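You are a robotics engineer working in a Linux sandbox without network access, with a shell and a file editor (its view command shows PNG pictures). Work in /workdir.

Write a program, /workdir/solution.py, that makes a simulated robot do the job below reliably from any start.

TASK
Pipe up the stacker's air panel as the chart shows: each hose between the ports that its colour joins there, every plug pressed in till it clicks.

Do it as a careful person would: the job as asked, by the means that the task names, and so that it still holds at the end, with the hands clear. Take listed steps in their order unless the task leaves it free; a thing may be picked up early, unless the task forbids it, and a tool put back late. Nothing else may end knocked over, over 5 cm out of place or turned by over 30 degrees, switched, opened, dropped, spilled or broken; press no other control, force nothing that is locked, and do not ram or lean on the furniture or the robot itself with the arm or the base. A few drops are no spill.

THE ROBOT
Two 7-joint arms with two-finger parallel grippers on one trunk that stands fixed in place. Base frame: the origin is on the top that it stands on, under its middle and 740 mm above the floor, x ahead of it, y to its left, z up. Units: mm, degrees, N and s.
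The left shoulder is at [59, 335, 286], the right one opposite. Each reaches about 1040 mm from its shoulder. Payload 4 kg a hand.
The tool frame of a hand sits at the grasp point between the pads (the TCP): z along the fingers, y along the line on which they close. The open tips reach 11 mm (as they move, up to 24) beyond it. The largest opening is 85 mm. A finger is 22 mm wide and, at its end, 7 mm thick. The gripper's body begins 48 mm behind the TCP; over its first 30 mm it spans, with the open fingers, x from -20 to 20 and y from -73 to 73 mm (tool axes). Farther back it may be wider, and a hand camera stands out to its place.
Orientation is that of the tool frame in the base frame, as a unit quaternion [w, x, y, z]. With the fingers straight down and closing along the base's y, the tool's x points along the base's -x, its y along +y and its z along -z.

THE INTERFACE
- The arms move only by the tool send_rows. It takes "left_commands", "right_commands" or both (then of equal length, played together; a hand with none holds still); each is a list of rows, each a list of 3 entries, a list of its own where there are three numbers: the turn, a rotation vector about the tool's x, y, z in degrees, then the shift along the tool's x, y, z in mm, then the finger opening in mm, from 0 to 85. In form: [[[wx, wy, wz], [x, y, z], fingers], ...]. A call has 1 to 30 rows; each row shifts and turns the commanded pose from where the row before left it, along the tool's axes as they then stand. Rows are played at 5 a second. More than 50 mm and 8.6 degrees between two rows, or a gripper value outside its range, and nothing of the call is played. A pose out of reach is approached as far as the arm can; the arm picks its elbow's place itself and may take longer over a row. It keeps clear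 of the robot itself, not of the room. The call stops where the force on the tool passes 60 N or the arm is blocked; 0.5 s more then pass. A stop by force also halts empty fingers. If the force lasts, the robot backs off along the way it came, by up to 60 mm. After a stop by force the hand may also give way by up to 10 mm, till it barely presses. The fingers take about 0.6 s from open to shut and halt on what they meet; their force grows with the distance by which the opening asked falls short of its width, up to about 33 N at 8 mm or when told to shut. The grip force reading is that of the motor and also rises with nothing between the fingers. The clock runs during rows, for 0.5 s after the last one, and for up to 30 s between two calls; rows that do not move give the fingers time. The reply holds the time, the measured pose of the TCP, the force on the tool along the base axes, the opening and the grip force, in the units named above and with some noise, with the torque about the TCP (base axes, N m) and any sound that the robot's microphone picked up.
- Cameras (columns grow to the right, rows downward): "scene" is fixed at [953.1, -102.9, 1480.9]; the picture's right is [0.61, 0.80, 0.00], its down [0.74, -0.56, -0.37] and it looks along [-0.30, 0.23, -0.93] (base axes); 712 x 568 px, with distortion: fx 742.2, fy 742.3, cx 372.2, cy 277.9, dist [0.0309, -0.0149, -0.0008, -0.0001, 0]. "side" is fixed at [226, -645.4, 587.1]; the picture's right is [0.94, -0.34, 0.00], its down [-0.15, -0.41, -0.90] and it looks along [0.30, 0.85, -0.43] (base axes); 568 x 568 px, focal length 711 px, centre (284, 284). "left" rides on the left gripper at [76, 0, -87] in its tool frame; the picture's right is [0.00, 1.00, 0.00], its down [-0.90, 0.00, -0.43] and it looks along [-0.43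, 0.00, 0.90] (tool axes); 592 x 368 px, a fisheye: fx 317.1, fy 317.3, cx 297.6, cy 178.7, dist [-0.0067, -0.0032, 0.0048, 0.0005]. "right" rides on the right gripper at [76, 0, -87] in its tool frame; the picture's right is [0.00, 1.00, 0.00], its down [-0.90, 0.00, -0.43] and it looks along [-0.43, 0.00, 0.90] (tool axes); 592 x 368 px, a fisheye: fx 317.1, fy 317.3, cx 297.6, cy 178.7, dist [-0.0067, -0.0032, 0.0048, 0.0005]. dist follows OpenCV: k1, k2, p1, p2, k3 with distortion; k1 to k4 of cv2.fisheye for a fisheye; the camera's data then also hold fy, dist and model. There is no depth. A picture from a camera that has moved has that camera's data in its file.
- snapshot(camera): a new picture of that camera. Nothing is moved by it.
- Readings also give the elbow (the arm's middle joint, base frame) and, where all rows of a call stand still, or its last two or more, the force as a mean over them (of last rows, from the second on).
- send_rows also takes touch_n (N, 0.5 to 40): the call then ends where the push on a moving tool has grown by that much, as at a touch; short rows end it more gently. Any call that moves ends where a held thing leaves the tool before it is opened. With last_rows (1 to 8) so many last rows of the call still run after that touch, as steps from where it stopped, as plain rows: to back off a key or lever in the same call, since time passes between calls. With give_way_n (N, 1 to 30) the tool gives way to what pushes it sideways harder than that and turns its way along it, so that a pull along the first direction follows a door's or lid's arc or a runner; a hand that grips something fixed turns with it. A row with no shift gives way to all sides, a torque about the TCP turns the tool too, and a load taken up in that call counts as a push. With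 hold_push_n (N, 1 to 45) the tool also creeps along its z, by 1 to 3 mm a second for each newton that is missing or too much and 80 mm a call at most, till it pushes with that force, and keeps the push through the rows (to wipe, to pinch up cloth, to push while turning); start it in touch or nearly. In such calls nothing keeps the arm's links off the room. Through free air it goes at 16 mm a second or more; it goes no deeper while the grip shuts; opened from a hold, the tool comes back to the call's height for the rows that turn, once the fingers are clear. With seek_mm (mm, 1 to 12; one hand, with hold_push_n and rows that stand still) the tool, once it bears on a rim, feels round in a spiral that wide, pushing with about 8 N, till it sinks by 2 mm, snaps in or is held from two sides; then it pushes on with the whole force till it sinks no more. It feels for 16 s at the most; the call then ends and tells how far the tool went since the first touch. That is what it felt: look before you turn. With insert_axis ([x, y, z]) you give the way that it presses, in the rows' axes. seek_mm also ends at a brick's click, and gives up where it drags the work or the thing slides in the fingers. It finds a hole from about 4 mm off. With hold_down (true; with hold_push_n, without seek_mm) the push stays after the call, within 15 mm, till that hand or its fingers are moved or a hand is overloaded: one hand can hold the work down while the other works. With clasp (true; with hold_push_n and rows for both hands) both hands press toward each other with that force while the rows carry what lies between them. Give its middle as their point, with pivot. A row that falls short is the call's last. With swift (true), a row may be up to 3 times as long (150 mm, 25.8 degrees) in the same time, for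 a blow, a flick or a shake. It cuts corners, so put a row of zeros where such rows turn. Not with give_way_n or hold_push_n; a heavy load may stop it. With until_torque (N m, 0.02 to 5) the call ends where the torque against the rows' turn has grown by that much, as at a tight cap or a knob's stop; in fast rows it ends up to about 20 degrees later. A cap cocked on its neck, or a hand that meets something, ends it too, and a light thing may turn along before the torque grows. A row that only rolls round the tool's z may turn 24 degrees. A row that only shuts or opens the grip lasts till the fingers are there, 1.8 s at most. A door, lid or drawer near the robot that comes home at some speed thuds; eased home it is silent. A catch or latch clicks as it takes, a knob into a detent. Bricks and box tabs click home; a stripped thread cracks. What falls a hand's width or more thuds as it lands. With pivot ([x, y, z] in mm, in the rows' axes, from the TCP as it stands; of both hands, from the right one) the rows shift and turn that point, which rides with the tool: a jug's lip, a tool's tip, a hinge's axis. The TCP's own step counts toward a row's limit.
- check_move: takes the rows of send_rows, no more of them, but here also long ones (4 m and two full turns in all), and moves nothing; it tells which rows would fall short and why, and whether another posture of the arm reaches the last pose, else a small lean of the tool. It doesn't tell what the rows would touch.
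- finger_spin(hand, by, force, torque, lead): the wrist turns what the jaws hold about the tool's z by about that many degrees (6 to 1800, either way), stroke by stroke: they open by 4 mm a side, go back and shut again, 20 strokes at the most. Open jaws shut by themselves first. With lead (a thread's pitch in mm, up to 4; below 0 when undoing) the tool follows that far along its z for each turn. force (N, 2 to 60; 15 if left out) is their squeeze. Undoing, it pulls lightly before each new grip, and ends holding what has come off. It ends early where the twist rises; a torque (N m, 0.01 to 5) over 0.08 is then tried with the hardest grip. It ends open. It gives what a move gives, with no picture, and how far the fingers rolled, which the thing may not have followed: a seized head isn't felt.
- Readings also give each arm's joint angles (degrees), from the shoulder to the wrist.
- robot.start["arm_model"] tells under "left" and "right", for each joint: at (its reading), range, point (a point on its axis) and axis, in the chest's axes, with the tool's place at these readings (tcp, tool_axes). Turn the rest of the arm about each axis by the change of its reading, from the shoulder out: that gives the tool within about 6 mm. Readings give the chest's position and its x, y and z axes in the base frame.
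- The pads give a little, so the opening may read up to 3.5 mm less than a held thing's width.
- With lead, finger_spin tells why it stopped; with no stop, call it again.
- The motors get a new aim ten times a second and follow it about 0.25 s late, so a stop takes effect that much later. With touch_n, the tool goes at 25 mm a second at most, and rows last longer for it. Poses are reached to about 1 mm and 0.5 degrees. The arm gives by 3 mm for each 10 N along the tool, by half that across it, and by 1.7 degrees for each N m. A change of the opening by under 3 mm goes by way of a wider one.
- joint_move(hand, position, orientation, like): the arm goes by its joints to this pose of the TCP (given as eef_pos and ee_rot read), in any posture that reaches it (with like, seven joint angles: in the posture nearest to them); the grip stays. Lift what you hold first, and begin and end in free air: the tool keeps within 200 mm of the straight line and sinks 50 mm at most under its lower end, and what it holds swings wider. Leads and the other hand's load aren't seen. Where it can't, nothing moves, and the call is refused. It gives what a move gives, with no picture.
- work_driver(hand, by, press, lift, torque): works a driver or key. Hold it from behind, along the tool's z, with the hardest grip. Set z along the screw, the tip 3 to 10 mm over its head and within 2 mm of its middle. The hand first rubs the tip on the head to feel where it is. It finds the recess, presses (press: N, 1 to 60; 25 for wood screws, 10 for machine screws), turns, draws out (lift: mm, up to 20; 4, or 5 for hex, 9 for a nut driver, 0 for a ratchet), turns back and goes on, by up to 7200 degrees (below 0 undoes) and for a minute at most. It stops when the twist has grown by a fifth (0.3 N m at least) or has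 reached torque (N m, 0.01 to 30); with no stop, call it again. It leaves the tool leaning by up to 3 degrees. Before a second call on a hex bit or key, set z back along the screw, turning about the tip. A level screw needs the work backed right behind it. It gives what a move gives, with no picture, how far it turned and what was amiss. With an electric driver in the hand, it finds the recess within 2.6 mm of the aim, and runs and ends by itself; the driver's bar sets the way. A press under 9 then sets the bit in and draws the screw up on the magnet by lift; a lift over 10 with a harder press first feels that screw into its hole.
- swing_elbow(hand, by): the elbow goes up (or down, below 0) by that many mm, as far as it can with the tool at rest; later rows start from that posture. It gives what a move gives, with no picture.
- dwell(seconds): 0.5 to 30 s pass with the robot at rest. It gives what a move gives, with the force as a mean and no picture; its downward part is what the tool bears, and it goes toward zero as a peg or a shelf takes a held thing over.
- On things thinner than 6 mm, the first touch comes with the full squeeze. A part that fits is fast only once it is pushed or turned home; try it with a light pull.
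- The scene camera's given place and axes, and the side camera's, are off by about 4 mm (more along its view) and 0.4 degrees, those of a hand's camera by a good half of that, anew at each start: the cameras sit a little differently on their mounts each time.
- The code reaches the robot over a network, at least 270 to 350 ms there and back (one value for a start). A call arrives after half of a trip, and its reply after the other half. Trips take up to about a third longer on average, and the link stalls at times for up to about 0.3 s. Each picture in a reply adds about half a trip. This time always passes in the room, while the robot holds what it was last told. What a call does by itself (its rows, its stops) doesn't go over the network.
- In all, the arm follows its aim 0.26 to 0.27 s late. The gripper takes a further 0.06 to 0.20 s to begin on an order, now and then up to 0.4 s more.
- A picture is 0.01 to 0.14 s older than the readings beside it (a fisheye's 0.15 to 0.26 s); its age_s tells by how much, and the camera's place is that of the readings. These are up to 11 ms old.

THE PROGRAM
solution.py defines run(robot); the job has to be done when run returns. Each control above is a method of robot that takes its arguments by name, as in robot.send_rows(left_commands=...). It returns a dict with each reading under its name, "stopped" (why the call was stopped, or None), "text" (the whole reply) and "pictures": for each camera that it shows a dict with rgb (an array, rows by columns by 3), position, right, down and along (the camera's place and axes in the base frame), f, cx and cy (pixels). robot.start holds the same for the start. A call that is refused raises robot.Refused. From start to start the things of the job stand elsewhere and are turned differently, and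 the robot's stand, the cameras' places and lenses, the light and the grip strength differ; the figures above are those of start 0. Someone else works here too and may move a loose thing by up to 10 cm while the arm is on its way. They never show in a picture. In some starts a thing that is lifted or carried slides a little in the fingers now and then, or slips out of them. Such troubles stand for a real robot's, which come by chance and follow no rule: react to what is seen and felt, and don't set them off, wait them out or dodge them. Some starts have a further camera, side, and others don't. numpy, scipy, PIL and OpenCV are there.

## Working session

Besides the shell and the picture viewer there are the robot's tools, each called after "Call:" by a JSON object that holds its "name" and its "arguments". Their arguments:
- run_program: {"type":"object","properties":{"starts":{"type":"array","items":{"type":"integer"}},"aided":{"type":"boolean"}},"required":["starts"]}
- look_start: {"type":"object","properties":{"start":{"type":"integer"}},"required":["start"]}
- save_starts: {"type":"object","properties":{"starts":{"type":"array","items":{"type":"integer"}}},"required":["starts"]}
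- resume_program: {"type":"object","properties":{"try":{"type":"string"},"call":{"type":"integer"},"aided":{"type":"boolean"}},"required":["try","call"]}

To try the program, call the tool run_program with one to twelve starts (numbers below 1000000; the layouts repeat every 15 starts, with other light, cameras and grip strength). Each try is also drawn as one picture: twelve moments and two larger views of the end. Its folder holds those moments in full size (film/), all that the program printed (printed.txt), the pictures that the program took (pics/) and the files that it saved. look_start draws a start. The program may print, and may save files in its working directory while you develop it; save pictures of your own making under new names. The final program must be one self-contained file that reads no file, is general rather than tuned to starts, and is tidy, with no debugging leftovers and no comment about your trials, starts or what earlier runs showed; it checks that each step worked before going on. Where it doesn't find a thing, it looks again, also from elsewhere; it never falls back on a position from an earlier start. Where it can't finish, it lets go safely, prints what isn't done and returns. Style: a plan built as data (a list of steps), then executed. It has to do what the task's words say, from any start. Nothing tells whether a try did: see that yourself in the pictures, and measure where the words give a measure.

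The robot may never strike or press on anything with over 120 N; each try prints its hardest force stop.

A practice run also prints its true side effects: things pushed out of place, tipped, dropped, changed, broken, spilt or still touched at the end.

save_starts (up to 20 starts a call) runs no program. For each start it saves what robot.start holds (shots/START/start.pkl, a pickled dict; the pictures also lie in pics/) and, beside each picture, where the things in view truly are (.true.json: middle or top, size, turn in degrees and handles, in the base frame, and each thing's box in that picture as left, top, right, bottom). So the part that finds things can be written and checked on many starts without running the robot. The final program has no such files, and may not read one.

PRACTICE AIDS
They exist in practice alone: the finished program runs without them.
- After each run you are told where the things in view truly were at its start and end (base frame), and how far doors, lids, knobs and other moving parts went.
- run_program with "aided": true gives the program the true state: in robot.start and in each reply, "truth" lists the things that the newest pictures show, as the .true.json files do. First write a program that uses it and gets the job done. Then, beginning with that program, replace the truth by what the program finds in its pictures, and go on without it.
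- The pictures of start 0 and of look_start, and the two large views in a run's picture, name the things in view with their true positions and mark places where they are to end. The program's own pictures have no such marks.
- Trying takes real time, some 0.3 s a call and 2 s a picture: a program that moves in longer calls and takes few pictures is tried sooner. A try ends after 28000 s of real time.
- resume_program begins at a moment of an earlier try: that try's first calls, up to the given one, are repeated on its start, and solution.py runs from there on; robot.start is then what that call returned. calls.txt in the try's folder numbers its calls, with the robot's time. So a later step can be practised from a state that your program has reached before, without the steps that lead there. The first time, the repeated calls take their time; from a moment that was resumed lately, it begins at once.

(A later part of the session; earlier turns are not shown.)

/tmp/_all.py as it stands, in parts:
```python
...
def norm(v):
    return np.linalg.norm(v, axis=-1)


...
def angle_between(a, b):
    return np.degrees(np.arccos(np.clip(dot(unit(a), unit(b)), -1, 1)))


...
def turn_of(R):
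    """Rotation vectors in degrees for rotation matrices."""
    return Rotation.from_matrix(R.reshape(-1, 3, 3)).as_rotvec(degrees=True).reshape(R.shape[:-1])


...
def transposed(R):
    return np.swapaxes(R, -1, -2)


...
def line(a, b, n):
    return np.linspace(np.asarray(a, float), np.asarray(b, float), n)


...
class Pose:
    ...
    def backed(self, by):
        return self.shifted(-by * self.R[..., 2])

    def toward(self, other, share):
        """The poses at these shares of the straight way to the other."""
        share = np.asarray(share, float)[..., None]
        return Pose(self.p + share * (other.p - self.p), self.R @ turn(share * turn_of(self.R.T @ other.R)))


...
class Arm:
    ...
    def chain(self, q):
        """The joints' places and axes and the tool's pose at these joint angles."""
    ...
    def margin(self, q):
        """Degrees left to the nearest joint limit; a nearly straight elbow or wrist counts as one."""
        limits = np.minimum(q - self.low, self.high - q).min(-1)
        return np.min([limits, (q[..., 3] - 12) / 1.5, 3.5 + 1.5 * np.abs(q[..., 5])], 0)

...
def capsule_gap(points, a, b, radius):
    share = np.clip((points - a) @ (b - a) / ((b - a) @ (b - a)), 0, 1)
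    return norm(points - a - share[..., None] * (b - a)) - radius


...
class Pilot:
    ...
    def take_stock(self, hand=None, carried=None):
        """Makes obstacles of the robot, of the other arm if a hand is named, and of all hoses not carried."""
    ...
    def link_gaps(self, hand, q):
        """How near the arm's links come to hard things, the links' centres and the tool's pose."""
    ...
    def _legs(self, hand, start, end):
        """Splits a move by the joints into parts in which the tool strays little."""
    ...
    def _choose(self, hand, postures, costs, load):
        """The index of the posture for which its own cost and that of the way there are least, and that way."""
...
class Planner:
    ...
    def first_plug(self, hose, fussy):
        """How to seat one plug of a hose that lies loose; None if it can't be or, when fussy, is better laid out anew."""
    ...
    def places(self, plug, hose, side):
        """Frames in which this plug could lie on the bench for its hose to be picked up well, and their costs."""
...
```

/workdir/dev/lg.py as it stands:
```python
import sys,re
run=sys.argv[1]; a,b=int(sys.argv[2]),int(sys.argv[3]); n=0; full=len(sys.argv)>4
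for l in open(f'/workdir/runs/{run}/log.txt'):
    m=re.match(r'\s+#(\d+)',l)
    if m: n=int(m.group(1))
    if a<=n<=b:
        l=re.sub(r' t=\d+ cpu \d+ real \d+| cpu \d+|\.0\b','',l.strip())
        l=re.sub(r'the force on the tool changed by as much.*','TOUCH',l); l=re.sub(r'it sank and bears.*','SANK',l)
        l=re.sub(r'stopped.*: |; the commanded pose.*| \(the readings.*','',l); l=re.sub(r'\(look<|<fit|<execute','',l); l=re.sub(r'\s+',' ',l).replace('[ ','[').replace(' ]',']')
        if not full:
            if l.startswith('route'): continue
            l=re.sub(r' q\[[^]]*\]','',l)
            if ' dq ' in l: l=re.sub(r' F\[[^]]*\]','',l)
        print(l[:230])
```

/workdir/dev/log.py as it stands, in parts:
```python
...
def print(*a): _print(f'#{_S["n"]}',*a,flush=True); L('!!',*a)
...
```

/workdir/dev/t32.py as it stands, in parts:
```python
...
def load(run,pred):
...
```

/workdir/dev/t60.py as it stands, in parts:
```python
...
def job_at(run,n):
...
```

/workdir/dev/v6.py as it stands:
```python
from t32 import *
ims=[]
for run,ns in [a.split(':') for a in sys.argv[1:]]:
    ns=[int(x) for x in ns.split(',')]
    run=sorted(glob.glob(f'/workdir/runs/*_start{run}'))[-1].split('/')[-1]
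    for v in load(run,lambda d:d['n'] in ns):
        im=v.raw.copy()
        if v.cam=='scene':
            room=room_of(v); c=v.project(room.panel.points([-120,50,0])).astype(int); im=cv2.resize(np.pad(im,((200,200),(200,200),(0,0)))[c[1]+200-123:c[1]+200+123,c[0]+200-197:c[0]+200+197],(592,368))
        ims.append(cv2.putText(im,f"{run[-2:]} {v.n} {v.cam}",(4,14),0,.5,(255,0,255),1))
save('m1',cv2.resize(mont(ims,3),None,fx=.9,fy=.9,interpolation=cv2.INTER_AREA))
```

```bash
cd /workdir/dev; export OMP_NUM_THREADS=1 OPENBLAS_NUM_THREADS=1; python3 lg.py 016_start76 267 272 f | cut -c1-230; grep -n -A3 "^ *27[01]" /workdir/runs/016_start76/calls.txt | cut -c1-300 | head; grep -h -E "leant|struck|hardest" /workdir/runs/01[2356]_*/log.txt | sed 's/[0-9]\+ N//' | sort | uniq -c; grep -l "leant" /workdir/runs/01[2356]_*/log.txt; cat src/20_arm.py
```

```text
#267 l dq 1 p[471.8 91.1 79.6] q[49 60 42 69 151 -89 -87] F[-0.3 0.3 -0.3] w32.4
#268 look left look_at<look_anew) true [([452, 66, 8], 120, 90), ([428, 108, 8], 120, 90)]
refresh [426.6 104.8 8.1] ax[86 50 0] m1.08 v2f err[-0.1 -2.4 0.1] tilt 90/90 | [450.8 63.4 8.1] ax[86 50 0] m0.98 v2f err[0.1 -1.9 0.1] tilt 90/90
#269 look scene (scene<follow<locate) true [([452, 66, 8], 120, 90), ([428, 108, 8], 120, 90)]
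first_plug blue left cost 7.8 tilt 45 plug [-326.4 -84.1 8.1] x-from -15 -> AIR from -150 bend 102 top 208 27deg
#270 l dq 1 p[506.9 -151.4 254.5] q[77 35 50 90 126 -40 -137] F[0. -1.1 0.2] w32.4
#271 l dq 59 p[442.4 -119.6 77.4] q[104 62 62 110 91 -14 -163] F[0.3 0.2 -0.5] w32.4 the arm was blocked
txt the left forearm leant on something, up to 70 N
txt hardest press of base, trunk or arm so far: 70 N
txt stops so far: 1
#272 l dq 1 p[506.7 -150.5 255.5] q[77 35 51 91 125 -40 -136] F[-0.7 0.4 0.4] w32.4
txt the left forearm leant on something, up to 9 N
txt hardest press of base, trunk or arm so far: 70 N
txt stops so far: 1
270:270 959.6 s joint_move
271:271 963.3 s send_rows
272-272 963.7 s snapshot
273-273 967.0 s joint_move
274-274 967.3 s snapshot
    819       txt hardest press of base, trunk or arm so far: 
    352       txt stops so far: 1, the hardest at 
    109       txt stops so far: 2, the hardest at 
     32       txt stops so far: 3, the hardest at 
    244       txt stops so far: 4, the hardest at 
    589       txt stops so far: 5, the hardest at 
     85       txt stops so far: 6, the hardest at 
      4       txt the left forearm leant on something, up to 
      6       txt the left upper arm leant on something, up to 
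/workdir/runs/012_start16/log.txt
/workdir/runs/015_start71/log.txt
/workdir/runs/016_start75/log.txt
/workdir/runs/016_start76/log.txt
# ---------------------------------------------------------------- the arms

def spin(axis, degrees):
    """Rotation matrices about one fixed axis."""
    k = np.cross(np.eye(3), axis)
    a = np.radians(degrees)[..., None, None]
    return np.eye(3) + np.sin(a) * k + (1 - np.cos(a)) * (k @ k)


def hand_spheres(opening):
    """Spheres (x, y, z, radius) in the tool frame that cover a hand; the pads come first."""
    h = opening / 2
    tip = finger_reach(opening)
    pads = [(x, s * (h + 3.5), tip - z, 3.7) for s in (-1, 1) for x in (-7.5, 0, 7.5) for z in (3.5, 13, 24)]
    links = [(0, s * y, z, r) for s in (-1, 1) for y, z, r in (
        (h + 9, tip - 44, 12), (h + 20, tip - 52, 14), (h / 2 + 42, -50, 15), (h / 4 + 52, -70, 15),
        (h / 2 + 10, -52, 19), (18, -78, 26))]
    body = [(0, 0, z, 41) for z in (-115, -145, -175, -205, -235)]
    fittings = [(-39, y, z, 14) for y in (-10, 10) for z in (-90, -110)] + [(83, 0, -99, 20), (55, 0, -115, 9)]
    module = [(55, y, -150, 19) for y in (-30, 0, 30)]
    return np.array(pads + links + body + fittings + module)


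PADS = 18
HAND_HULL = np.unique(ConvexHull([(x, side * y, z) for side in (1, -1) for xs, y, zs in (
    ((-11, 11), 24, (22,)), ((-15, 15), 73, (-42, -78)), ((102,), 14, (-86, -112)), ((73,), 47, (-135, -167)),
    ((-52,), 22, (-82,)), ((-52, 52), 42, (-350,))) for x in xs for z in zs]).equations.round(6), axis=0)
HAND_EYE = np.array([76.0, 0.0, -87.0])   # a hand camera's place in the tool frame
HAND_GAZE = np.array([-0.30, 0.0, 0.95])  # the middle of what it sees past the fingers


def finger_reach(opening):
    """How far the finger tips stand out beyond the TCP."""
    return 23.8 - 57.15 * (1 - np.sqrt(1 - ((opening / 2 - 5) / 57.15) ** 2))


class Arm:
    """The kinematics of one arm, for choosing postures and checking what its links pass."""

    LINK_RADII = np.array([60, 60, 75, 56, 54, 54, 64, 48])
    ROOT_RADIUS = 52.0  # of the upper arm next to the shoulder, where it is cranked to one side
    ROOT_PLACES = np.array([(50, 25), (85, 22), (120, 12), (155, 0)], float)
    SWIVELS = np.array([-60, -35, -15, 0, 15, 35, 60])

    def __init__(self, model, chest):
        self.axes = np.array(model["axis"]) @ chest.R.T
        self.joints = chest.points(model["point"])
        self.tool = chest * Pose(np.array(model["tcp"]), np.array(model["tool_axes"]).T)
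        self.at = np.array(model["at"])
        self.low, self.high = np.array(model["range"]).T
        _, axes, self.straight = self.chain(np.zeros(7))
        self.signs = np.sign([axes[i, 1 if i % 2 else 2] for i in range(7)])
        self.shoulder = np.append(self.joints[0, :2], self.joints[1, 2])
        self.upper, self.fore = norm(self.joints[3] - self.joints[1]), norm(self.joints[5] - self.joints[3])
        self.hand = norm(self.tool.p - self.joints[5])

    def chain(self, q):
        """The joints' places and axes and the tool's pose at these joint angles."""
        R = np.broadcast_to(np.eye(3), q.shape[:-1] + (3, 3))
        t = np.zeros(q.shape[:-1] + (3,))
        places, axes = [], []
        for i in range(7):
            places.append(R @ self.joints[i] + t)
            axes.append(R @ self.axes[i])
            R = R @ spin(unit(self.axes[i]), q[..., i] - self.at[i])
            t = places[-1] - R @ self.joints[i]
        return np.stack(places, -2), np.stack(axes, -2), Pose(R @ self.tool.p + t, R @ self.tool.R)

    def links(self, q):
        """The centres of the spheres that cover the links, those for the upper arm's root, and the tool's pose."""
        places, axes, tool = self.chain(q)
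        shoulder, elbow, wrist = places[..., 1, :], places[..., 3, :], places[..., 5, :]
        centres = [shoulder + s * (elbow - shoulder) for s in (0.45, 0.72, 1)]
        centres += [elbow + s * (wrist - elbow) for s in (0.28, 0.52, 0.76, 1)]
        root = self.shoulder + self.ROOT_PLACES @ np.stack([unit(elbow - shoulder), axes[..., 1, :]], -2)
        return np.stack(centres + [wrist + 50 * tool.R[..., 2]], -2), root, tool

    def follow(self, q, goal, steps=3):
        """The joint angles nearest to q that reach the goal, and whether they do."""
        q = np.array(q, float)
        for step in range(steps + 1):
            places, axes, tool = self.chain(q)
            twist = 0.5 * np.cross(tool.R, goal.R, axis=-2).sum(-1)
            miss = np.concatenate([goal.p - tool.p, 300 * twist], -1)
            if step == steps:
                return q, norm(miss) < 3
            J = np.concatenate([np.cross(axes, tool.p[..., None, :] - places), 300 * axes], -1)
            q += np.degrees(apply(J, np.linalg.solve(transposed(J) @ J + 40 * np.eye(6), miss[..., None])[..., 0]))

    def spare(self, tools):
        """How much farther than to these poses the arm would reach if it were quite straight."""
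        return self.upper + self.fore - norm(tools.backed(self.hand).p - self.shoulder)

    def margin(self, q):
        """Degrees left to the nearest joint limit; a nearly straight elbow or wrist counts as one."""
        limits = np.minimum(q - self.low, self.high - q).min(-1)
        return np.min([limits, (q[..., 3] - 12) / 1.5, 3.5 + 1.5 * np.abs(q[..., 5])], 0)

    @staticmethod
    def between(start, end):
        """A posture about halfway between two, at which the wrist isn't straight."""
        postures = start + np.array([[0.5], [0.4], [0.6], [0.3], [0.7]]) * (end - start)
        return postures[np.minimum(np.abs(postures[:, 5]), 12).argmax()]

    def postures(self, goals, margin=6):
        """The postures that reach the goals, as (index of the goal, joint angles)."""
        index, swivel = grid(np.arange(len(goals.p)), self.SWIVELS)
        reach = (goals.p - self.hand * goals.R[..., 2] - self.shoulder)[index]
        span = norm(reach)
        near = (span < self.upper + self.fore - 3) & (span > 240)
        index, swivel, reach, span = index[near], swivel[near], reach[near], span[near]
        if not len(index):
            return index, np.zeros((0, 7))
        side = frame(reach, UP)
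        along = (self.upper ** 2 - self.fore ** 2 + span ** 2) / (2 * span)
        out = np.sqrt(np.maximum(self.upper ** 2 - along ** 2, 1))
        elbow = apply(side, heading(swivel) * out[:, None] + UP * along[:, None])
        y_axis = np.array([0.0, 1.0, 0.0])
        found = []
        for lean in (1, -1):
            q1, q2 = bearing(lean * elbow), lean * angle_between(elbow, UP)
            R = spin(UP, q1) @ spin(y_axis, q2)
            forearm = apply(transposed(R), reach - elbow)
            q3, q4 = bearing(self.signs[3] * forearm), self.signs[3] * angle_between(forearm, UP)
            rest = transposed(R @ spin(UP, q3) @ spin(y_axis, q4)) @ goals.R[index] @ self.straight.R.T
            for bend in (1, -1):
                q5, q6 = bearing(bend * rest[..., 2]), bend * angle_between(rest[..., 2], UP)
                q7 = bearing((transposed(spin(UP, q5) @ spin(y_axis, q6)) @ rest)[..., 0])
                found.append(wrap(np.stack([q1, q2, q3, q4, q5, q6, q7], -1) * self.signs))
        index, q = np.tile(index, 4), np.concatenate(found)
        keep = self.margin(q) > margin - 4
        index = index[keep]
        q, reached = self.follow(q[keep], goals[index])
        keep = reached & (self.margin(q) > margin)
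        return index[keep], q[keep]
```

```bash
cd /workdir/dev; export OMP_NUM_THREADS=1 OPENBLAS_NUM_THREADS=1; for r in 012_start16 015_start71 016_start75; do grep -B2 -A0 "leant" /workdir/runs/$r/log.txt | cut -c1-200; done; cat > s2.py <<'E'
from t60 import *
for run,n,qs in [('016_start76',268,[[77,35,50,90,126,-40,-137],[104,62,62,110,91,-14,-163]])]:
    j,v=job_at(run,n); j.pilot.take_stock('left'); arm=j.rig.arms['left']
    print('shoulder',arm.shoulder, j.rig.arms['right'].shoulder)
    for q in qs:
        q=np.array(q,float); places,axes,tool=arm.chain(q); print(places[[1,3,5]],tool.p,tool.R[:,2])
        links,root,tool=arm.links(q)
        for L,r in zip(links,arm.LINK_RADII): print('  ',L,r,np.array([capsule_gap(L,*c)-r for c in j.room.robot]).round())
        print(j.pilot.link_gaps('left',q)[0])
E
python3 s2.py; python3 v6.py 76:1,269,277
```

```text
first_plug blue left cost 5.8 tilt 45 plug [-311.4  -37.5    7.7] x-from -15 -> P from -165 bend -90.0 top 113
   #330 t=973 cpu 7 real 24 l dq 44  p[401.    5.8  24.2] q[104  62  52 123 -77   2  -4] F[-3.6 -6.8 12.9] w33.5   the arm was blocked (hand on something outside); the commanded pose is
      txt the left forearm leant on something, up to 62 N
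--
      route cost 1051.7 direct time 4.1 stops 2
   #332 t=1007 cpu 30 real 43 l dq 2  p[460.9 217.2  42.5] q[ 85  62  47 133 -67 -12 -18] F[ -3.7 -13.4   1.3] w34.3   
      txt the left forearm leant on something, up to 55 N
      route cost 1075.4 direct time 7.7 stops 2
   #218 t=761 cpu 12 real 7 l dq 0  p[826.6 710.4 272.1] q[-44  72   3  22 112 -70 138] F[ 0.  -0.4  0.8] w31.4   
      txt the left upper arm leant on something, up to 7 N
      txt stops so far: 2, the hardest at 78 N
   #527 t=2091 cpu 0 real 3 l rows 15 touch=7 p[635.4 360.  340.5] q[ 110  -41   89  102 -126  -40  -18] F[0.7 0.1 0.3] w31.6   the arm was blocked (upper arm on something outside); the commanded po
      txt the left upper arm leant on something, up to 66 N
--
      miss [  3.4 -13.4 -36.9] 1.4deg
   #528 t=2097 cpu 0 real 3 l rows 12 touch=10 p[633.7 370.5 225.1] q[ 117  -40  111  114 -108  -18  -33] F[-0.9 -0.1  0.4] w31.6   
      txt the left upper arm leant on something, up to 8 N
--
      txt stops so far: 3, the hardest at 78 N
   #529 t=2101 cpu 0 real 3 l rows 14 touch=7 p[625.9 354.6 264.8] q[ 113  -40  100  112 -115  -26  -28] F[-1.2  0.8  0.1] w31.6   the arm was blocked (upper arm on something outside); the commanded p
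      txt the left upper arm leant on something, up to 66 N
--
      txt stops so far: 4, the hardest at 78 N
   #531 t=2107 cpu 0 real 3 l rows 16 touch=7 p[599.1 366.9 240.1] q[ 110  -39  103  119 -110  -19  -32] F[ 0.1 -1.   0.1] w31.6   the arm was blocked (upper arm on something outside); the commanded p
      txt the left upper arm leant on something, up to 83 N
--
      miss [ 79.2 -38.9 -70.9] 1.7deg
   #532 t=2110 cpu 0 real 2 l rows 5 touch=10 p[623.7 373.9 198.9] q[121 -37 122 118 -96  -8 -46] F[0.5 0.5 0.8] w31.6   
      txt the left upper arm leant on something, up to 15 N
shoulder [ 60.  330.  285.8] [  60.  -330.   285.8]
[[ 65.28 331.18 285.8 ]
 [122.68  92.65 627.66]
 [391.55 -19.05 508.91]] [ 503.51 -156.06  254.98] [ 0.36 -0.44 -0.82]
   [ 91.11 223.84 439.63] 60 [154. 320. 133.  57. 487. 444. 378. 415. 627.]
   [106.61 159.44 531.94] 60 [104. 379. 246. 171. 471. 418. 306. 322. 563.]
   [122.68  92.65 627.66] 75 [ 51. 443. 348. 274. 464. 400. 219. 221. 482.]
   [197.96  61.38 594.41] 56 [123. 447. 373. 304. 451. 389. 198. 200. 439.]
   [262.49  34.57 565.91] 54 [183. 447. 392. 329. 436. 376. 180. 182. 393.]
   [327.02   7.76 537.41] 54 [245. 455. 420. 362. 429. 373. 176. 179. 349.]
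   [391.55 -19.05 508.91] 64 [300. 462. 446. 395. 424. 370. 180. 183. 301.]
   [409.62 -41.2  467.89] 48 [336. 462. 468. 421. 418. 369. 203. 212. 294.]
50.74031517150604
[[ 65.24 328.65 285.8 ]
 [-21.99 -35.19 478.36]
 [234.77 -70.99 300.44]] [ 441.77 -123.88   76.51] [ 0.67 -0.17 -0.72]
   [ 25.98 164.93 372.45] 60 [ 79. 224. 115.  58. 409. 372. 334. 417. 608.]
   [  2.43  66.69 424.44] 60 [-21. 241. 227. 171. 339. 292. 243. 326. 540.]
   [-21.99 -35.19 478.36] 75 [-62. 275. 329. 274. 274. 215. 146. 230. 465.]
   [ 49.9  -45.21 428.54] 56 [-17. 249. 323. 274. 246. 191. 126. 229. 428.]
   [111.52 -53.8  385.84] 54 [ 42. 225. 317. 274. 221. 172. 112. 230. 385.]
   [173.15 -62.4  343.14] 54 [102. 214. 323. 286. 211. 170. 117. 243. 346.]
   [234.77 -70.99 300.44] 64 [153. 209. 332. 302. 209. 177. 130. 260. 305.]
   [268.21 -79.56 264.27] 48 [204. 228. 365. 339. 232. 206. 167. 305. 309.]
-61.50640469507799Traceback (most recent call last):
  File "/workdir/dev/v6.py", line 9, in <module>
    room=room_of(v); c=v.project(room.panel.points([-120,50,0])).astype(int); im=cv2.resize(np.pad(im,((200,200),(200,200),(0,0)))[c[1]+200-123:c[1]+200+123,c[0]+200-197:c[0]+200+197],(592,368))
  File "/workdir/dev/t32.py", line 17, in room_of
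    room=Room(); s=v.state; room.panel=Pose(*s['panel']); room.chart=s['chart'] and Pose(*s['chart'])
                                       ~~~~^^^^^^^^^^^^^
TypeError: lib.Pose() argument after * must be an iterable, not NoneType
```

```bash
cd /workdir/dev; cat > s3.py <<'E'
import re,glob,sys,numpy as np
tot=0;flip=0;rows=[];ref=[];H=np.zeros(8,int)
for f in sorted(sum([glob.glob(f'/workdir/runs/{r}_*/log.txt') for r in sys.argv[1:]],[])):
    last={}; L=open(f).read().split('\n')
    for i,l in enumerate(L):
        if 'refused' in l and 'from [' in l: ref.append(l)
        m=re.match(r'\s+#(\d+) t=(\d+) cpu \d+ real (\d+) (\w) (dq|rows) (\d+).*?p\[(.*?)\] q\[(.*?)\]',l)
        if not m: continue
        q=np.array(m.group(8).split(),float); h=m.group(4); p=np.array(m.group(7).split(),float)
        if m.group(5)=='dq' and h in last:
            tot+=1; fl=last[h][0][5]*q[5]<0; flip+=fl; dq=int(m.group(6)); H[np.searchsorted([2,4,8,12,20,40,80],dq,'right')]+=1
            if dq>=12: rows.append(f"{f.split('/')[-2][1:].replace('start','')} #{m.group(1)} dq{dq} real {m.group(3)} {last[h][0].astype(int).tolist()}->{q.astype(int).tolist()} z{last[h][1][2]:.0f}->{p[2]:.0f} {'BLOCK' if 'blocked' in l else ''}".replace(', ',','))
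        last[h]=(q,p)
print(tot,flip,H,len(ref)); print('\n'.join(rows))
E
python3 s3.py 013 015 016 | head -70
```

```text
4660 319 [2512 1641  447   39    4    9    3    5] 160
15_71 #390 dq12 real 1 [-20,16,13,102,154,-54,111]->[-37,-2,-12,85,124,-18,76] z253->727 
15_71 #634 dq14 real 5 [4,4,-16,120,27,58,101]->[-7,1,18,123,89,20,59] z244->367 
16_75 #165 dq29 real 24 [-24,39,-7,105,-62,24,-75]->[-16,31,1,116,-72,23,-70] z109->118 BLOCK
16_75 #242 dq90 real 4 [141,-18,125,118,-111,-42,23]->[175,-25,113,79,-82,-109,32] z255->602 
16_75 #261 dq36 real 2 [88,13,62,98,-123,-55,-47]->[112,11,96,118,-140,-20,51] z486->368 
16_75 #339 dq13 real 3 [-22,2,-41,95,-107,-28,67]->[-26,0,-36,91,-94,-13,72] z594->690 
16_75 #420 dq28 real 4 [-44,10,-91,87,-93,-29,89]->[-26,5,-82,90,-75,-25,100] z703->718 
16_75 #484 dq30 real 1 [150,-26,123,21,41,111,-5]->[134,-8,100,54,63,99,-25] z631->708 
16_75 #485 dq116 real 2 [134,-8,100,54,63,99,-25]->[176,-48,118,86,83,108,-54] z708->295 
16_75 #535 dq61 real 2 [152,-22,89,83,-131,-13,15]->[160,-15,105,78,-79,-74,-45] z696->736 
16_75 #575 dq135 real 2 [43,36,60,80,107,-19,-38]->[37,37,70,70,177,-18,-172] z451->583 
16_75 #682 dq30 real 3 [21,20,2,95,-120,-66,-106]->[-35,47,-20,71,-98,-13,-22] z365->288 
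16_75 #875 dq75 real 5 [-64,-4,-39,72,-65,23,120]->[-128,-18,-161,58,-58,-51,123] z874->958 
16_75 #1071 dq16 real 25 [-6,2,6,120,16,32,151]->[15,1,-13,95,0,51,101] z268->415 
16_75 #1171 dq102 real 4 [34,26,32,94,-81,12,-122]->[90,60,81,119,-28,30,-176] z376->161 
16_75 #1326 dq33 real 24 [-136,-84,-115,39,-15,105,67]->[-130,-84,-115,38,-34,105,56] z91->30 BLOCK
16_76 #136 dq24 real 5 [40,27,28,107,-129,-36,-102]->[-5,40,10,75,-1,-71,16] z235->706 
16_76 #271 dq59 real 4 [77,35,50,90,126,-40,-137]->[104,62,62,110,91,-14,-163] z254->77 BLOCK
16_86 #226 dq31 real 17 [43,45,0,86,45,68,53]->[50,43,46,114,79,-1,32] z153->123 
16_86 #242 dq147 real 4 [59,51,66,69,127,-42,-54]->[50,77,92,46,176,-26,-150] z295->446 
16_86 #332 dq31 real 3 [-68,-13,-99,81,-58,22,50]->[-40,-6,-96,97,-99,-3,38] z686->619 
```

```bash
cd /workdir/dev; export OMP_NUM_THREADS=1 OPENBLAS_NUM_THREADS=1; cat > s4.py <<'E'
from t60 import *
import re
j,v=job_at('016_start76',268)
ok=[];bad=[]
for f in sorted(sum([glob.glob(f'/workdir/runs/{r}_*/log.txt') for r in ('015','016')],[])):
    last={}; L=open(f).read().split('\n')
    for i,l in enumerate(L):
        m=re.match(r'\s+refused.*from \[(.*?)\] to \[(.*?)\] w([\d.]+)',l)
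        if m:
            a,b=(np.array(m.group(k).split(),float) for k in (1,2)); h=[h for h in last if np.abs(last[h]-a).max()<2]
            if h and h[0]=='l': bad.append((a,b,float(m.group(3))))
        m=re.match(r'\s+#(\d+) t=(\d+) cpu \d+ real (\d+) (\w) (dq|rows) (\d+).*?p\[(.*?)\] q\[(.*?)\].* w([\d.]+)',l)
        if not m: continue
        q=np.array(m.group(8).split(),float); h=m.group(4)
        if m.group(5)=='dq' and h=='l' and h in last and int(m.group(6))<12: ok.append((last[h],q,float(m.group(9))))
        last[h]=q
arm=j.rig.arms['left']; j.pilot.take_stock('left')
def feat(a,b,w):
    Q=line(a,b,25); pl,ax,T=arm.chain(Q); P=T.p
    links,root,tool=arm.links(Q)
    own=np.min([norm(tool.backed(back).p[..., None, :] - links[..., :2, :]).min(-1) for back in (0, 100, 200)], 0).min()
    return [w,capsule_gap(P,P[0],P[-1]+1e-3,0).max(),min(P[0,2],P[-1,2])-P[:,2].min(),angle_between(T.R[:,:,2],T.R[0,:,2]).max(),norm(turn_of(T.R[0].T@T.R)).max(),np.abs(a-b).max(),arm.margin(b),np.abs(Q[:,5]).max(),Q[:,3].max(),own]
O=np.array([feat(*x) for x in ok]); B=np.array([feat(*x) for x in bad])
pickle.dump((ok,bad,O,B),open('s4.pkl','wb'))
print(len(O),len(B)); print('w stray sink ztilt turn span margin q6 q4 own')
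for w in (0,1):
    o=O[(O[:,0]>20)==w]; b=B[(B[:,0]>20)==w]; print('open' if w else 'held',len(o),len(b))
    print(np.percentile(o,[1,50,90,99,100],axis=0).round().astype(int)); 
    if len(b): print(np.percentile(b,[0,10,50,90,100],axis=0).round().astype(int))
for (a,b,w),f in zip(bad,B):
    if w>20: print(a.astype(int).tolist(),b.astype(int).tolist(),f.round().astype(int).tolist())
E
python3 s4.py | sed 's/, /,/g' | head -60
```

```text
2894 101
w stray sink ztilt turn span margin q6 q4 own
held 493 81
[[  5   0   0   1   1   4   4  15  33 198]
 [ 16  13   0  23  45  37  23  95  92 341]
 [ 16  51   3  58 103  90  42 111 117 408]
 [ 16 108  22  89 177 158  51 114 134 457]
 [ 16 119  29 108 180 194  53 115 136 498]]
[[  5   3   0   8  10  27   3  12  33 206]
 [ 15  13   0  16  34  39   6  20  54 259]
 [ 16  36   0  36  73  75  27  55 100 380]
 [ 16 110   7  71 169 140  42 111 123 445]
 [ 16 139  19 102 180 200  53 114 136 501]]
open 2401 20
[[ 31   1   0   0   1   8   6  28  33 216]
 [ 32  22   0  29  57  44  27  85 100 343]
 [ 48  80   7  60 111  82  43 107 126 399]
 [ 85 137  26  94 178 137  52 111 134 450]
 [ 86 152  39 131 180 246  53 118 144 497]]
[[ 31  29   0  34  43  42  28  30  56 237]
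 [ 32  42   0  42  58  62  28  52  76 334]
 [ 32 102   0  67  96  88  40  73  98 377]
 [ 33 135   0  97 156 121  48  87 117 409]
 [ 33 146   0 101 180 129  50  89 131 484]]
[56,18,22,102,-142,-71,-110] [61,27,39,106,-75,-65,-84] [33,51,0,62,85,67,39,71,106,333]
[34,39,23,102,140,-53,132] [41,52,-9,102,20,-74,72] [32,107,0,91,156,120,43,74,102,365]
[53,23,20,93,-144,-73,-108] [59,32,37,97,-76,-67,-85] [32,57,0,67,86,68,48,73,97,347]
[33,41,22,96,136,-48,104] [37,53,-10,97,25,-68,65] [32,97,0,82,141,111,48,68,97,386]
[53,24,20,91,-144,-73,-107] [61,33,37,98,-77,-66,-85] [32,57,0,65,86,67,47,73,98,351]
[34,44,20,89,143,-58,124] [39,55,-10,93,25,-76,73] [33,125,0,98,152,118,41,76,93,383]
[17,50,-46,82,-108,-85,-109] [39,52,0,100,-13,-81,-68] [32,127,0,94,138,95,36,85,100,362]
[-108,-20,-105,30,14,75,125] [-31,1,-27,61,80,16,44] [32,127,0,39,53,81,28,75,61,446]
[35,39,23,102,140,-54,132] [37,48,-11,103,19,-70,76] [32,116,0,91,156,121,42,70,103,364]
[-44,10,-66,56,-29,23,121] [-93,-28,-103,55,-97,-30,96] [32,146,0,42,71,68,29,30,56,484]
[53,19,24,91,-113,-51,-119] [66,39,56,100,11,-52,-72] [31,141,0,67,180,124,45,52,100,398]
[53,19,24,91,-113,-51,-119] [59,29,40,95,-51,-52,-95] [31,43,0,45,90,62,50,52,95,398]
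[34,42,23,95,136,-49,103] [39,54,-9,92,20,-72,64] [32,116,0,91,146,116,45,72,95,386]
[64,23,69,115,96,-51,-38] [62,36,35,117,-23,-60,-14] [32,81,0,57,82,119,28,60,117,361]
[63,30,52,116,37,-56,-26] [62,36,35,117,-23,-60,-14] [32,29,0,34,43,60,28,60,117,372]
[34,44,21,89,142,-59,124] [40,55,-10,93,25,-76,73] [32,118,0,97,151,117,41,76,93,381]
[-18,22,-95,131,-108,-86,-29] [16,42,-12,96,21,-89,-72] [32,135,0,101,102,129,28,89,131,237]
[-1,32,-54,114,-43,-88,-51] [16,42,-12,96,21,-89,-72] [32,56,0,58,59,64,28,89,114,335]
[0,37,53,84,106,-76,98] [-1,59,-5,72,24,-87,81] [32,84,0,91,114,82,30,87,84,381]
[-1,48,23,78,66,-81,90] [-1,59,-5,72,24,-87,81] [32,33,0,49,62,42,30,87,78,404]
```

```bash
cd /workdir/runs; grep -h -i "refus" */printed.txt */calls.txt */log.txt 2>/dev/null | sed 's/[-0-9.]\+/N/g' | cut -c1-330 | sort | uniq -c | sort -rn | grep -v "was refus from" | head; cd ../dev;  python3 lg.py 016_start86 222 228 f | cut -c1-200;  python3 lg.py 016_start86 240 243 f | cut -c1-200; python3 lg.py 016_start86 330 333 f | cut -c1-200; python3 lg.py 016_start76 134 137 f | cut -c1-200
```

```text
      8 #N fit the yellow hose: joint_move was refused: it found no way there; nothing moved
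      8 !! fit the yellow hose: joint_move was refused: it found no way there; nothing moved
      3 #N fit the green hose: joint_move was refused: it found no way there; nothing moved
      3 #N fit the blue hose: joint_move was refused: it found no way there; nothing moved
      3 !! fit the green hose: joint_move was refused: it found no way there; nothing moved
      3 !! fit the blue hose: joint_move was refused: it found no way there; nothing moved
      1 ['Refused', 'start']
      1 #N fit the red hose: joint_move was refused: it found no way there; nothing moved
      1 !! fit the red hose: joint_move was refused: it found no way there; nothing moved
#222 l dq 2 p[549. 288.5 160.8] q[27 23 15 119 37 18 116] F[0.9 0.5 -0.4] w31.7
#223 l dq 0 p[557.6 149. 152.9] q[43 45 0 86 45 68 53] F[0.1 0.6 0.] w31.7
#224 look left look_at<look_anew) true [([620, 261, 24], 110, 4), ([590, 323, 59], 114, 1)]
refresh [621.6 259.7 26.2] ax[-2 7 -100] m1.00 v2 err[1.6 -1.2 0.7] tilt 4/4
#225 look scene (scene<follow<locate) true [([620, 261, 24], 110, 4), ([590, 323, 59], 114, 1)]
second_plug green left cost 26.8 tilt 55 plug [-66.1 -65.6 26.2] x-from 165 -> OUT from 75 bend None top 115 0deg
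#226 l dq 31 p[634.8 271.8 123.] q[50 43 46 114 79 -1 32] F[-0.2 -1.4 -0.4] w31.7
route cost 839.3 direct time 1.9 stops 2
route cost 848.9 direct time 1.6 stops 2
route cost 844.6 direct time 2.9 stops 2
route cost 869 direct time 2.9 stops 2
route cost 854.7 direct time 2.9 stops 2
#227 l dq 1 p[552.5 150.7 121.7] q[47 32 35 122 84 -15 42] F[0.6 -0.3 -0.8] w31.7
#228 l dq 0 p[668.8 91.5 208.6] q[76 56 76 97 120 -29 -1] F[-0.9 0.8 0.] w31.7
#240 look scene (scene<follow<locate) true [([612, 292, 31], 116, 17), ([590, 323, 59], 114, 1)]
second_plug green left cost 545.2 tilt 65 plug [-51. -37.9 33.7] x-from -104 -> OUT from 135 bend None top 115 0deg
route cost 19.5 direct time 10.2 stops 1
#241 l dq 1 p[762.6 16.5 295.4] q[59 51 66 69 127 -42 -54] F[0.3 0. 0.2] w31.9
#242 l dq 147 p[930.4 131.2 445.7] q[50 77 92 46 176 -26 -150] F[-0.6 0.2 0.7] w31.9
route cost 19.8 direct time 10.1 stops 1
route cost 20 direct time 10.4 stops 1
#243 l dq 3 p[887.6 -9.3 716.5] q[47 57 67 38 110 14 -65] F[0.5 0.3 -0.5] w31.9
#330 look scene (scene<follow<locate) true [([496, 43, 8], 108, 90), ([482, 89, 8], 108, 90)]
first_plug blue left cost 7.9 tilt 55 plug [-311.1 -130.7 8.2] x-from -27 -> AIR from -150 bend 102 top 326 89deg
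#331 l dq 0 p[470.2 -165.4 685.6] q[-68 -13 -99 81 -58 22 50] F[0.3 -1.4 0.7] w31.6
#332 l dq 31 p[367.7 -197.9 619.] q[-40 -6 -96 97 -99 -3 38] F[0.3 -0.3 0.4] w31.6
#333 l dq 0 p[424.1 18.1 64.7] q[44 62 -42 113 -86 -90 16] F[0.9 0.5 0.8] w31.6
#134 look scene (scene<follow<locate) true [([686, 418, 60], 73, 2), ([717, 489, 24], 71, 4)]
second_plug black left cost 10.3 tilt 55 plug [163.7 28.4 25.7] x-from 75 -> UP from -165 bend None top 239 0deg
#135 l dq 0 p[605.4 339.1 235.2] q[40 27 28 107 -129 -36 -102] F[-0.2 -0.3 0.] w32.2
#136 l dq 24 p[815.2 464.6 705.6] q[-5 40 10 75 -1 -71 16] F[0.3 0.1 -0.6] w32.2
#137 l dq 1 p[766.3 402.2 792.5] q[-10 32 18 69 32 -71 32] F[0.5 -0.6 -0.2] w32.2
```

```bash
cd /workdir/dev; export OMP_NUM_THREADS=1 OPENBLAS_NUM_THREADS=1; cat > s5.py <<'E'
from t60 import *
j,v=job_at('016_start76',269); P=j.planner; hose=j.room.hoses['blue']; arm=j.rig.arms['left']
o=P.first_plug(hose,True); print(o.cost,o.port)
j.pilot.take_stock('left')
for k in range(3):
    i,way=j.pilot._choose('left',o.stands[0],o.stands[1],None); print(way.round())
    for a,b in itertools.pairwise(way):
        for q in j.pilot._legs('left',a,b): print('   leg',q.round(),arm.chain(q)[2].p)
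a=np.array([77,35,50,90,126,-40,-137.]); b=np.array([104,62,62,110,91,-14,-163.])
for s in (1,1.1,1.2,1.4,1.7,2): print(s,(a+s*(b-a)).round(),arm.chain(a+s*(b-a))[2].p,arm.chain(a+s*(b-a))[2].R[:,2])
print(o.stands[2].p[o.stands[1].argmin()],o.stands[2].R[o.stands[1].argmin()][:,2])
for q,c in zip(*o.stands[:2]):
    if c<15: print(q.round(),c.round(1))
E
python3 s5.py
```

```text
7.811466183021238 AIR
[[  49.   60.   42.   69.  151.  -89.  -87.]
 [  76.   34.   49.   91.  127.  -38. -138.]
 [  77.   44.   16.  110.   52.   45. -139.]]
   leg [  76.   34.   49.   91.  127.  -38. -138.] [ 506.93 -151.48  253.84]
   leg [  77.   44.   16.  110.   52.   45. -139.] [422.88  47.08  93.42]
[[  49.   60.   42.   69.  151.  -89.  -87.]
 [  76.   34.   49.   91.  127.  -38. -138.]
 [  77.   44.   16.  110.   52.   45. -139.]]
   leg [  76.   34.   49.   91.  127.  -38. -138.] [ 506.93 -151.48  253.84]
   leg [  77.   44.   16.  110.   52.   45. -139.] [422.88  47.08  93.42]
[[  49.   60.   42.   69.  151.  -89.  -87.]
 [  76.   34.   49.   91.  127.  -38. -138.]
 [  77.   44.   16.  110.   52.   45. -139.]]
   leg [  76.   34.   49.   91.  127.  -38. -138.] [ 506.93 -151.48  253.84]
   leg [  77.   44.   16.  110.   52.   45. -139.] [422.88  47.08  93.42]
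1 [ 104.   62.   62.  110.   91.  -14. -163.] [ 441.77 -123.88   76.51] [ 0.67 -0.17 -0.72]
1.1 [ 107.   65.   63.  112.   88.  -11. -166.] [ 440.27 -109.7    74.27] [ 0.72 -0.14 -0.68]
1.2 [ 109.   67.   64.  114.   84.   -9. -168.] [439.12 -94.66  75.64] [ 0.76 -0.11 -0.64]
1.4 [ 115.   73.   67.  118.   77.   -4. -173.] [436.73 -63.1   89.15] [ 0.85 -0.05 -0.52]
1.7 [ 123.   81.   70.  124.   66.    4. -181.] [427.8  -14.88 134.1 ] [ 0.95  0.03 -0.3 ]
2 [ 131.   89.   74.  130.   56.   12. -189.] [404.77  33.14 200.79] [ 1.    0.08 -0.03]
[422.88  47.08  93.42] [ 0.61  0.36 -0.71]
[  32.   71.  -68.  108.   90.  107. -164.] 7.5
[  42.   57.  -45.  108.   79.   85. -162.] 7.0
[  55.   49.  -23.  108.   70.   68. -157.] 5.9
[  67.   46.   -4.  109.   61.   56. -151.] 4.7
[  80.   46.   14.  110.   50.   46. -142.] 5.1
[  32.   71.  -68.  108.  -90. -107.   16.] 7.7
[  42.   57.  -45.  108. -101.  -85.   18.] 4.9
[  55.   49.  -23.  109. -110.  -68.   23.] 7.0
[  27.   69.  -68.  108.   90.  106. -160.] 7.7
[  37.   54.  -45.  109.   80.   83. -157.] 7.4
[  51.   46.  -22.  109.   71.   66. -153.] 6.3
[  64.   43.   -3.  110.   63.   55. -147.] 5.0
[  77.   44.   16.  110.   52.   45. -139.] 4.4
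[  27.   69.  -68.  109.  -90. -106.   20.] 7.9
[  37.   54.  -45.  109. -100.  -83.   22.] 5.3
[  51.   46.  -22.  109. -109.  -66.   27.] 7.3
[  28.   69.  -68.  108.   90.  106. -160.] 8.1
[  38.   54.  -45.  109.   80.   84. -158.] 7.8
[  52.   46.  -22.  109.   70.   67. -153.] 6.7
[  64.   43.   -3.  110.   62.   55. -147.] 5.4
[  77.   44.   16.  110.   52.   45. -139.] 4.9
[  28.   69.  -68.  108.  -90. -106.   20.] 8.4
[  38.   54.  -45.  109. -100.  -84.   22.] 5.7
[  52.   46.  -22.  109. -109.  -67.   27.] 7.7
[  25.   68.  -68.  109.   92.  105. -158.] 8.8
[  35.   53.  -45.  109.   81.   82. -156.] 8.5
[  49.   45.  -21.  110.   72.   65. -151.] 7.4
[  62.   43.   -2.  110.   64.   54. -146.] 6.2
[  75.   43.   17.  111.   53.   44. -138.] 5.5
[  25.   68.  -68.  109.  -88. -105.   22.] 9.0
[ 35.  53. -45. 109. -99. -82.  24.] 6.4
[  49.   45.  -21.  110. -108.  -65.   28.] 8.5
[  23.   68.  -68.  109.   93.  104. -156.] 9.7
[  33.   53.  -44.  109.   83.   81. -155.] 9.5
[  47.   45.  -20.  110.   74.   64. -151.] 8.4
[  60.   43.   -1.  110.   65.   52. -146.] 7.2
[  73.   44.   18.  111.   55.   42. -137.] 6.5
[  23.   68.  -68.  109.  -87. -104.   24.] 9.9
[ 33.  53. -44. 109. -97. -81.  25.] 7.4
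[  47.   45.  -20.  110. -106.  -64.   29.] 9.5
```

```bash
cd /workdir/dev; export OMP_NUM_THREADS=1 OPENBLAS_NUM_THREADS=1; cat > s6.py <<'E'
from t60 import *
j,v=job_at('016_start76',268); arm=j.rig.arms['left']
ok,bad,O,B=pickle.load(open('s4.pkl','rb'))
bad.append((np.array([77,35,50,90,126,-40,-137.]),np.array([77,44,16,110,52,45,-139.]),32))
def feat(a,b,w):
    Q=line(a,b,25); pl,ax,T=arm.chain(Q); P=T.p; s=np.linspace(0,1,25)[:,None]
    lin=norm(P-(P[0]+s*(P[-1]-P[0]))).max()
    R=T[0].toward(T[24],s[:,0]).R
    dev=norm(turn_of(transposed(R)@T.R)).max(); zdev=angle_between(R[:,:,2],T.R[:,:,2]).max()
    return [lin,dev,zdev,T.R[0,2,2]*100,T.R[-1,2,2]*100,T.R[:,2,2].max()*100,P[0,2],P[-1,2],norm(P[-1,:2]-arm.shoulder[:2]),norm(P[-1]-P[0]),pl[-1,3,2],pl[-1,5,2],P[-1,0],P[-1,1]]
print('lin dev zdev up0 up1 upmax z0 z1 r len elbz wrz x y')
O=np.array([feat(*x) for x in ok if x[2]>20]); print(np.percentile(O,[0,1,10,50,90,99,100],axis=0).round().astype(int))
print(np.array([feat(*x) for x in bad if x[2]>20]).round().astype(int))
O=np.array([feat(*x) for x in ok if x[2]<20]); print(np.percentile(O,[0,1,10,50,90,99,100],axis=0).round().astype(int))
O=np.array([feat(*x) for x in bad if x[2]<20]); print(np.percentile(O,[0,1,10,50,90,99,100],axis=0).round().astype(int))
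print(arm.low,arm.high)
E
python3 s6.py
```

```text
lin dev zdev up0 up1 upmax z0 z1 r len elbz wrz x y
[[   0    0    0 -100 -100 -100   28   54  119    0  324  183  -84 -311]
 [   1    0    0 -100 -100  -97   66   63  171   21  368  238   84 -190]
 [   6    1    0  -97  -97  -91   89   85  308   57  469  316  254   67]
 [  28    4    3  -82  -81  -73  199  199  499  202  597  449  505  315]
 [  95   13   12  -48  -48  -32  424  423  681  427  687  686  702  620]
 [ 163  176   31   31   27   45  726  724  868  633  705  826  892  833]
 [ 323  180  114   73   73   74 1054 1054  957  860  707  930  997  936]]
[[  52    4    3  -74   18   18  306  530  596  288  659  473  654  279]
 [ 138   13   12  -96   19   19   85  327  763  459  546  267  508 -288]
 [  58    4    3  -74   26   26  311  554  627  298  641  474  681  242]
 [ 125    8    7  -95   16   16   91  321  784  428  540  272  545 -286]
 [  58    4    3  -74   23   23  315  533  629  271  637  463  680  221]
 [ 150   11   11  -96   32   32   88  366  789  453  528  266  531 -303]
 [ 127    5    4  -78   31   31  185  364  768  300  545  267  697  -99]
 [ 159   21   19  -24   41   42  846  981  555  282  707  855  601  455]
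 [ 140   13   12  -95   18   18   86  355  760  453  568  298  538 -261]
 [ 167    9    9   19   54   63  916  952  591  126  654  784  571   34]
 [ 148  179   64  -39   17   39  463  507  760  287  609  455  705  -73]
 [  43    2    1  -39   33   33  463  613  695  174  652  510  730  145]
 [ 141    8    7  -95   29   29   86  366  803  461  534  277  566 -293]
 [ 110   11   11  -67   12   12  299  408  683  169  624  372  668   19]
 [  31    3    3  -14   12   12  396  408  683   86  624  372  668   19]
 [ 147   12   11  -95   32   32   91  366  789  459  528  266  519 -311]
 [ 153   25   21  -62   66   67  306  576  709  461  599  371  669  -34]
 [  56    7    7   16   66   67  500  576  709  203  599  371  669  -34]
 [ 129   10    5  -74   68   68  300  510  802  393  503  298  851  198]
 [  38    2    2   -2   68   68  389  510  802  132  503  298  851  198]
 [ 137   19   18  -82  -71  -64  255   93  463  270  587  311  424   44]]
[[   0    0    0 -100 -100  -99  143  156  171    2  403  329  -44 -282]
 [   0    0    0  -99  -99  -96  145  190  181    3  442  368  127 -217]
 [   1    0    0  -92  -90  -82  152  236  295   10  548  449  282  116]
 [  16    2    2  -71  -77  -69  303  313  524  151  651  558  534  334]
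 [  59   10    8  -39  -44  -29  456  458  651  349  699  687  706  614]
 [ 119  178   24    3   -6    4  723  694  827  569  706  815  869  776]
 [ 126  180   49    7    8    8  811  811  885  662  707  899  930  925]]
[[   9    1    0  -99  -97  -91  144  191  183   16  438  369  146 -232]
 [  13    1    1  -97  -97  -87  146  191  227   16  473  371  161 -232]
 [  18    3    3  -86  -89  -71  167  240  345   72  560  460  336   54]
 [  48    9    7  -57  -65  -46  340  376  597  196  659  560  641  408]
 [ 128   29   21  -14   -9   -6  548  648  757  358  705  713  776  581]
 [ 187  179   41    8    4   11  709  766  890  484  706  777  936  752]
 [ 205  180   42    8    6   11  782  805  891  592  707  824  936  754]]
[-175. -126. -175.    2. -175. -117. -175.] [175. 126. 175. 145. 175. 117. 175.]
```

```bash
cd /workdir/dev; export OMP_NUM_THREADS=1 OPENBLAS_NUM_THREADS=1; cat > s7.py <<'E'
from t32 import *
for run in ['016_start89','016_start83','016_start80','015_start74','015_start68']:
    out=[]
    with open(f'/workdir/runs/{run}/log.pkl','rb') as f:
        while True:
            try: d=pickle.load(f)
            except EOFError: break
            n=d['now']
            if d['who'].startswith('look<partner') or 'hanging' in d['who']:
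                k=[a for a in n if 'mean' in a and a.startswith(d['cam'])]
                if k: out.append(f"{d['n']}{d['state']['col'][0]}:{n[k[0]][2]}")
    print(run,' '.join(out))
E
python3 s7.py; for r in 015_start74 015_start68 016_start83 016_start80 015_start65 016_start86 016_start75; do echo $r; grep -E "^order" /workdir/runs/$r/log.txt; grep -n -E "^\s+#[0-9]+ look.*(find_hoses|survey)" /workdir/runs/$r/log.txt | cut -c1-20 | head -4 | tr '\n' ' '; done
```

```text
016_start89 26g:-0.63 28g:-0.61 155b:-0.44 157b:-0.2 222b:-0.48 224b:-0.55 283r:-0.37 285r:-0.42
016_start83 46b:-0.46 48b:-0.39 52b:-0.41 54b:-0.44 145r:-0.52 147r:-0.43 151r:-0.35 153r:-0.44 158r:-0.54 160r:-0.12 236y:-0.5 238y:-0.66 242y:-0.37 244y:-0.5 248y:-0.54 250y:-0.25 305g:-0.43 307g:-0.15 359b:-0.34 361b:-0.42
016_start80 50b:-0.4 52b:-0.4 101r:-0.34 103r:-0.65 184y:-0.35 186y:-0.37 251g:-0.48 253g:-0.37 257g:-0.31 259g:-0.25 263g:-0.3 265g:-0.35 320b:-0.41 322b:-0.61 327b:-0.41 329b:-0.27
015_start74 29g:-0.45 31g:-0.32 34g:-0.27 36g:-0.36 117y:-0.44 119y:-0.51 122y:-0.41 124y:-0.39 230b:-0.42 232b:-0.37 235b:-0.47 237b:-0.48 282r:-0.41 284r:-0.41
015_start68 38b:-0.33 40b:-0.36 43b:-0.44 45b:-0.54 83r:-0.4 85r:-0.57 88r:-0.3 90r:-0.4 93r:-0.4 95r:-0.33 162y:-0.45 164y:-0.31 189y:-0.33 191y:-0.27 278g:-0.51 280g:-0.55 331b:-0.35 333b:-0.42
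015_start74
order [('green', 2), ('yellow', 2), ('blue', 2), ('black', 2), ('red', 2)] {}
8:   #8 look left (l 10:   #10 look left  12:   #12 look left  14:   #13 look scene 015_start68
order [('black', 1), ('red', 2), ('black', 2), ('yellow', 2), ('green', 2), ('blue', 2)] {'black': ('D', 'red')}
6:   #6 look left (l 8:   #8 look left (l 10:   #10 look left  12:   #11 look scene 016_start83
order [('black', 1), ('red', 2), ('black', 2), ('yellow', 2), ('green', 2), ('blue', 2)] {'black': ('D', 'red')}
6:   #6 look left (l 8:   #8 look left (l 10:   #10 look left  12:   #11 look scene 016_start80
order [('black', 1), ('red', 2), ('black', 2), ('yellow', 2), ('green', 2), ('blue', 2)] {'black': ('D', 'red')}
10:   #10 look left  12:   #12 look left  14:   #14 look left  16:   #15 look scene 015_start65
order [('black', 1), ('red', 2), ('black', 2), ('yellow', 2), ('green', 2), ('blue', 2)] {'black': ('D', 'red')}
10:   #10 look left  12:   #12 look left  14:   #14 look left  16:   #16 look left  016_start86
order [('black', 1), ('red', 2), ('black', 2), ('green', 2), ('yellow', 2), ('blue', 2)] {'black': ('D', 'red')}
10:   #10 look left  12:   #12 look left  14:   #14 look left  16:   #15 look scene 016_start75
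order [('black', 1), ('red', 2), ('black', 2), ('yellow', 2), ('green', 2), ('blue', 2)] {'black': ('D', 'red')}
10:   #10 look left  12:   #12 look left  14:   #14 look left  16:   #15 look scene 
```

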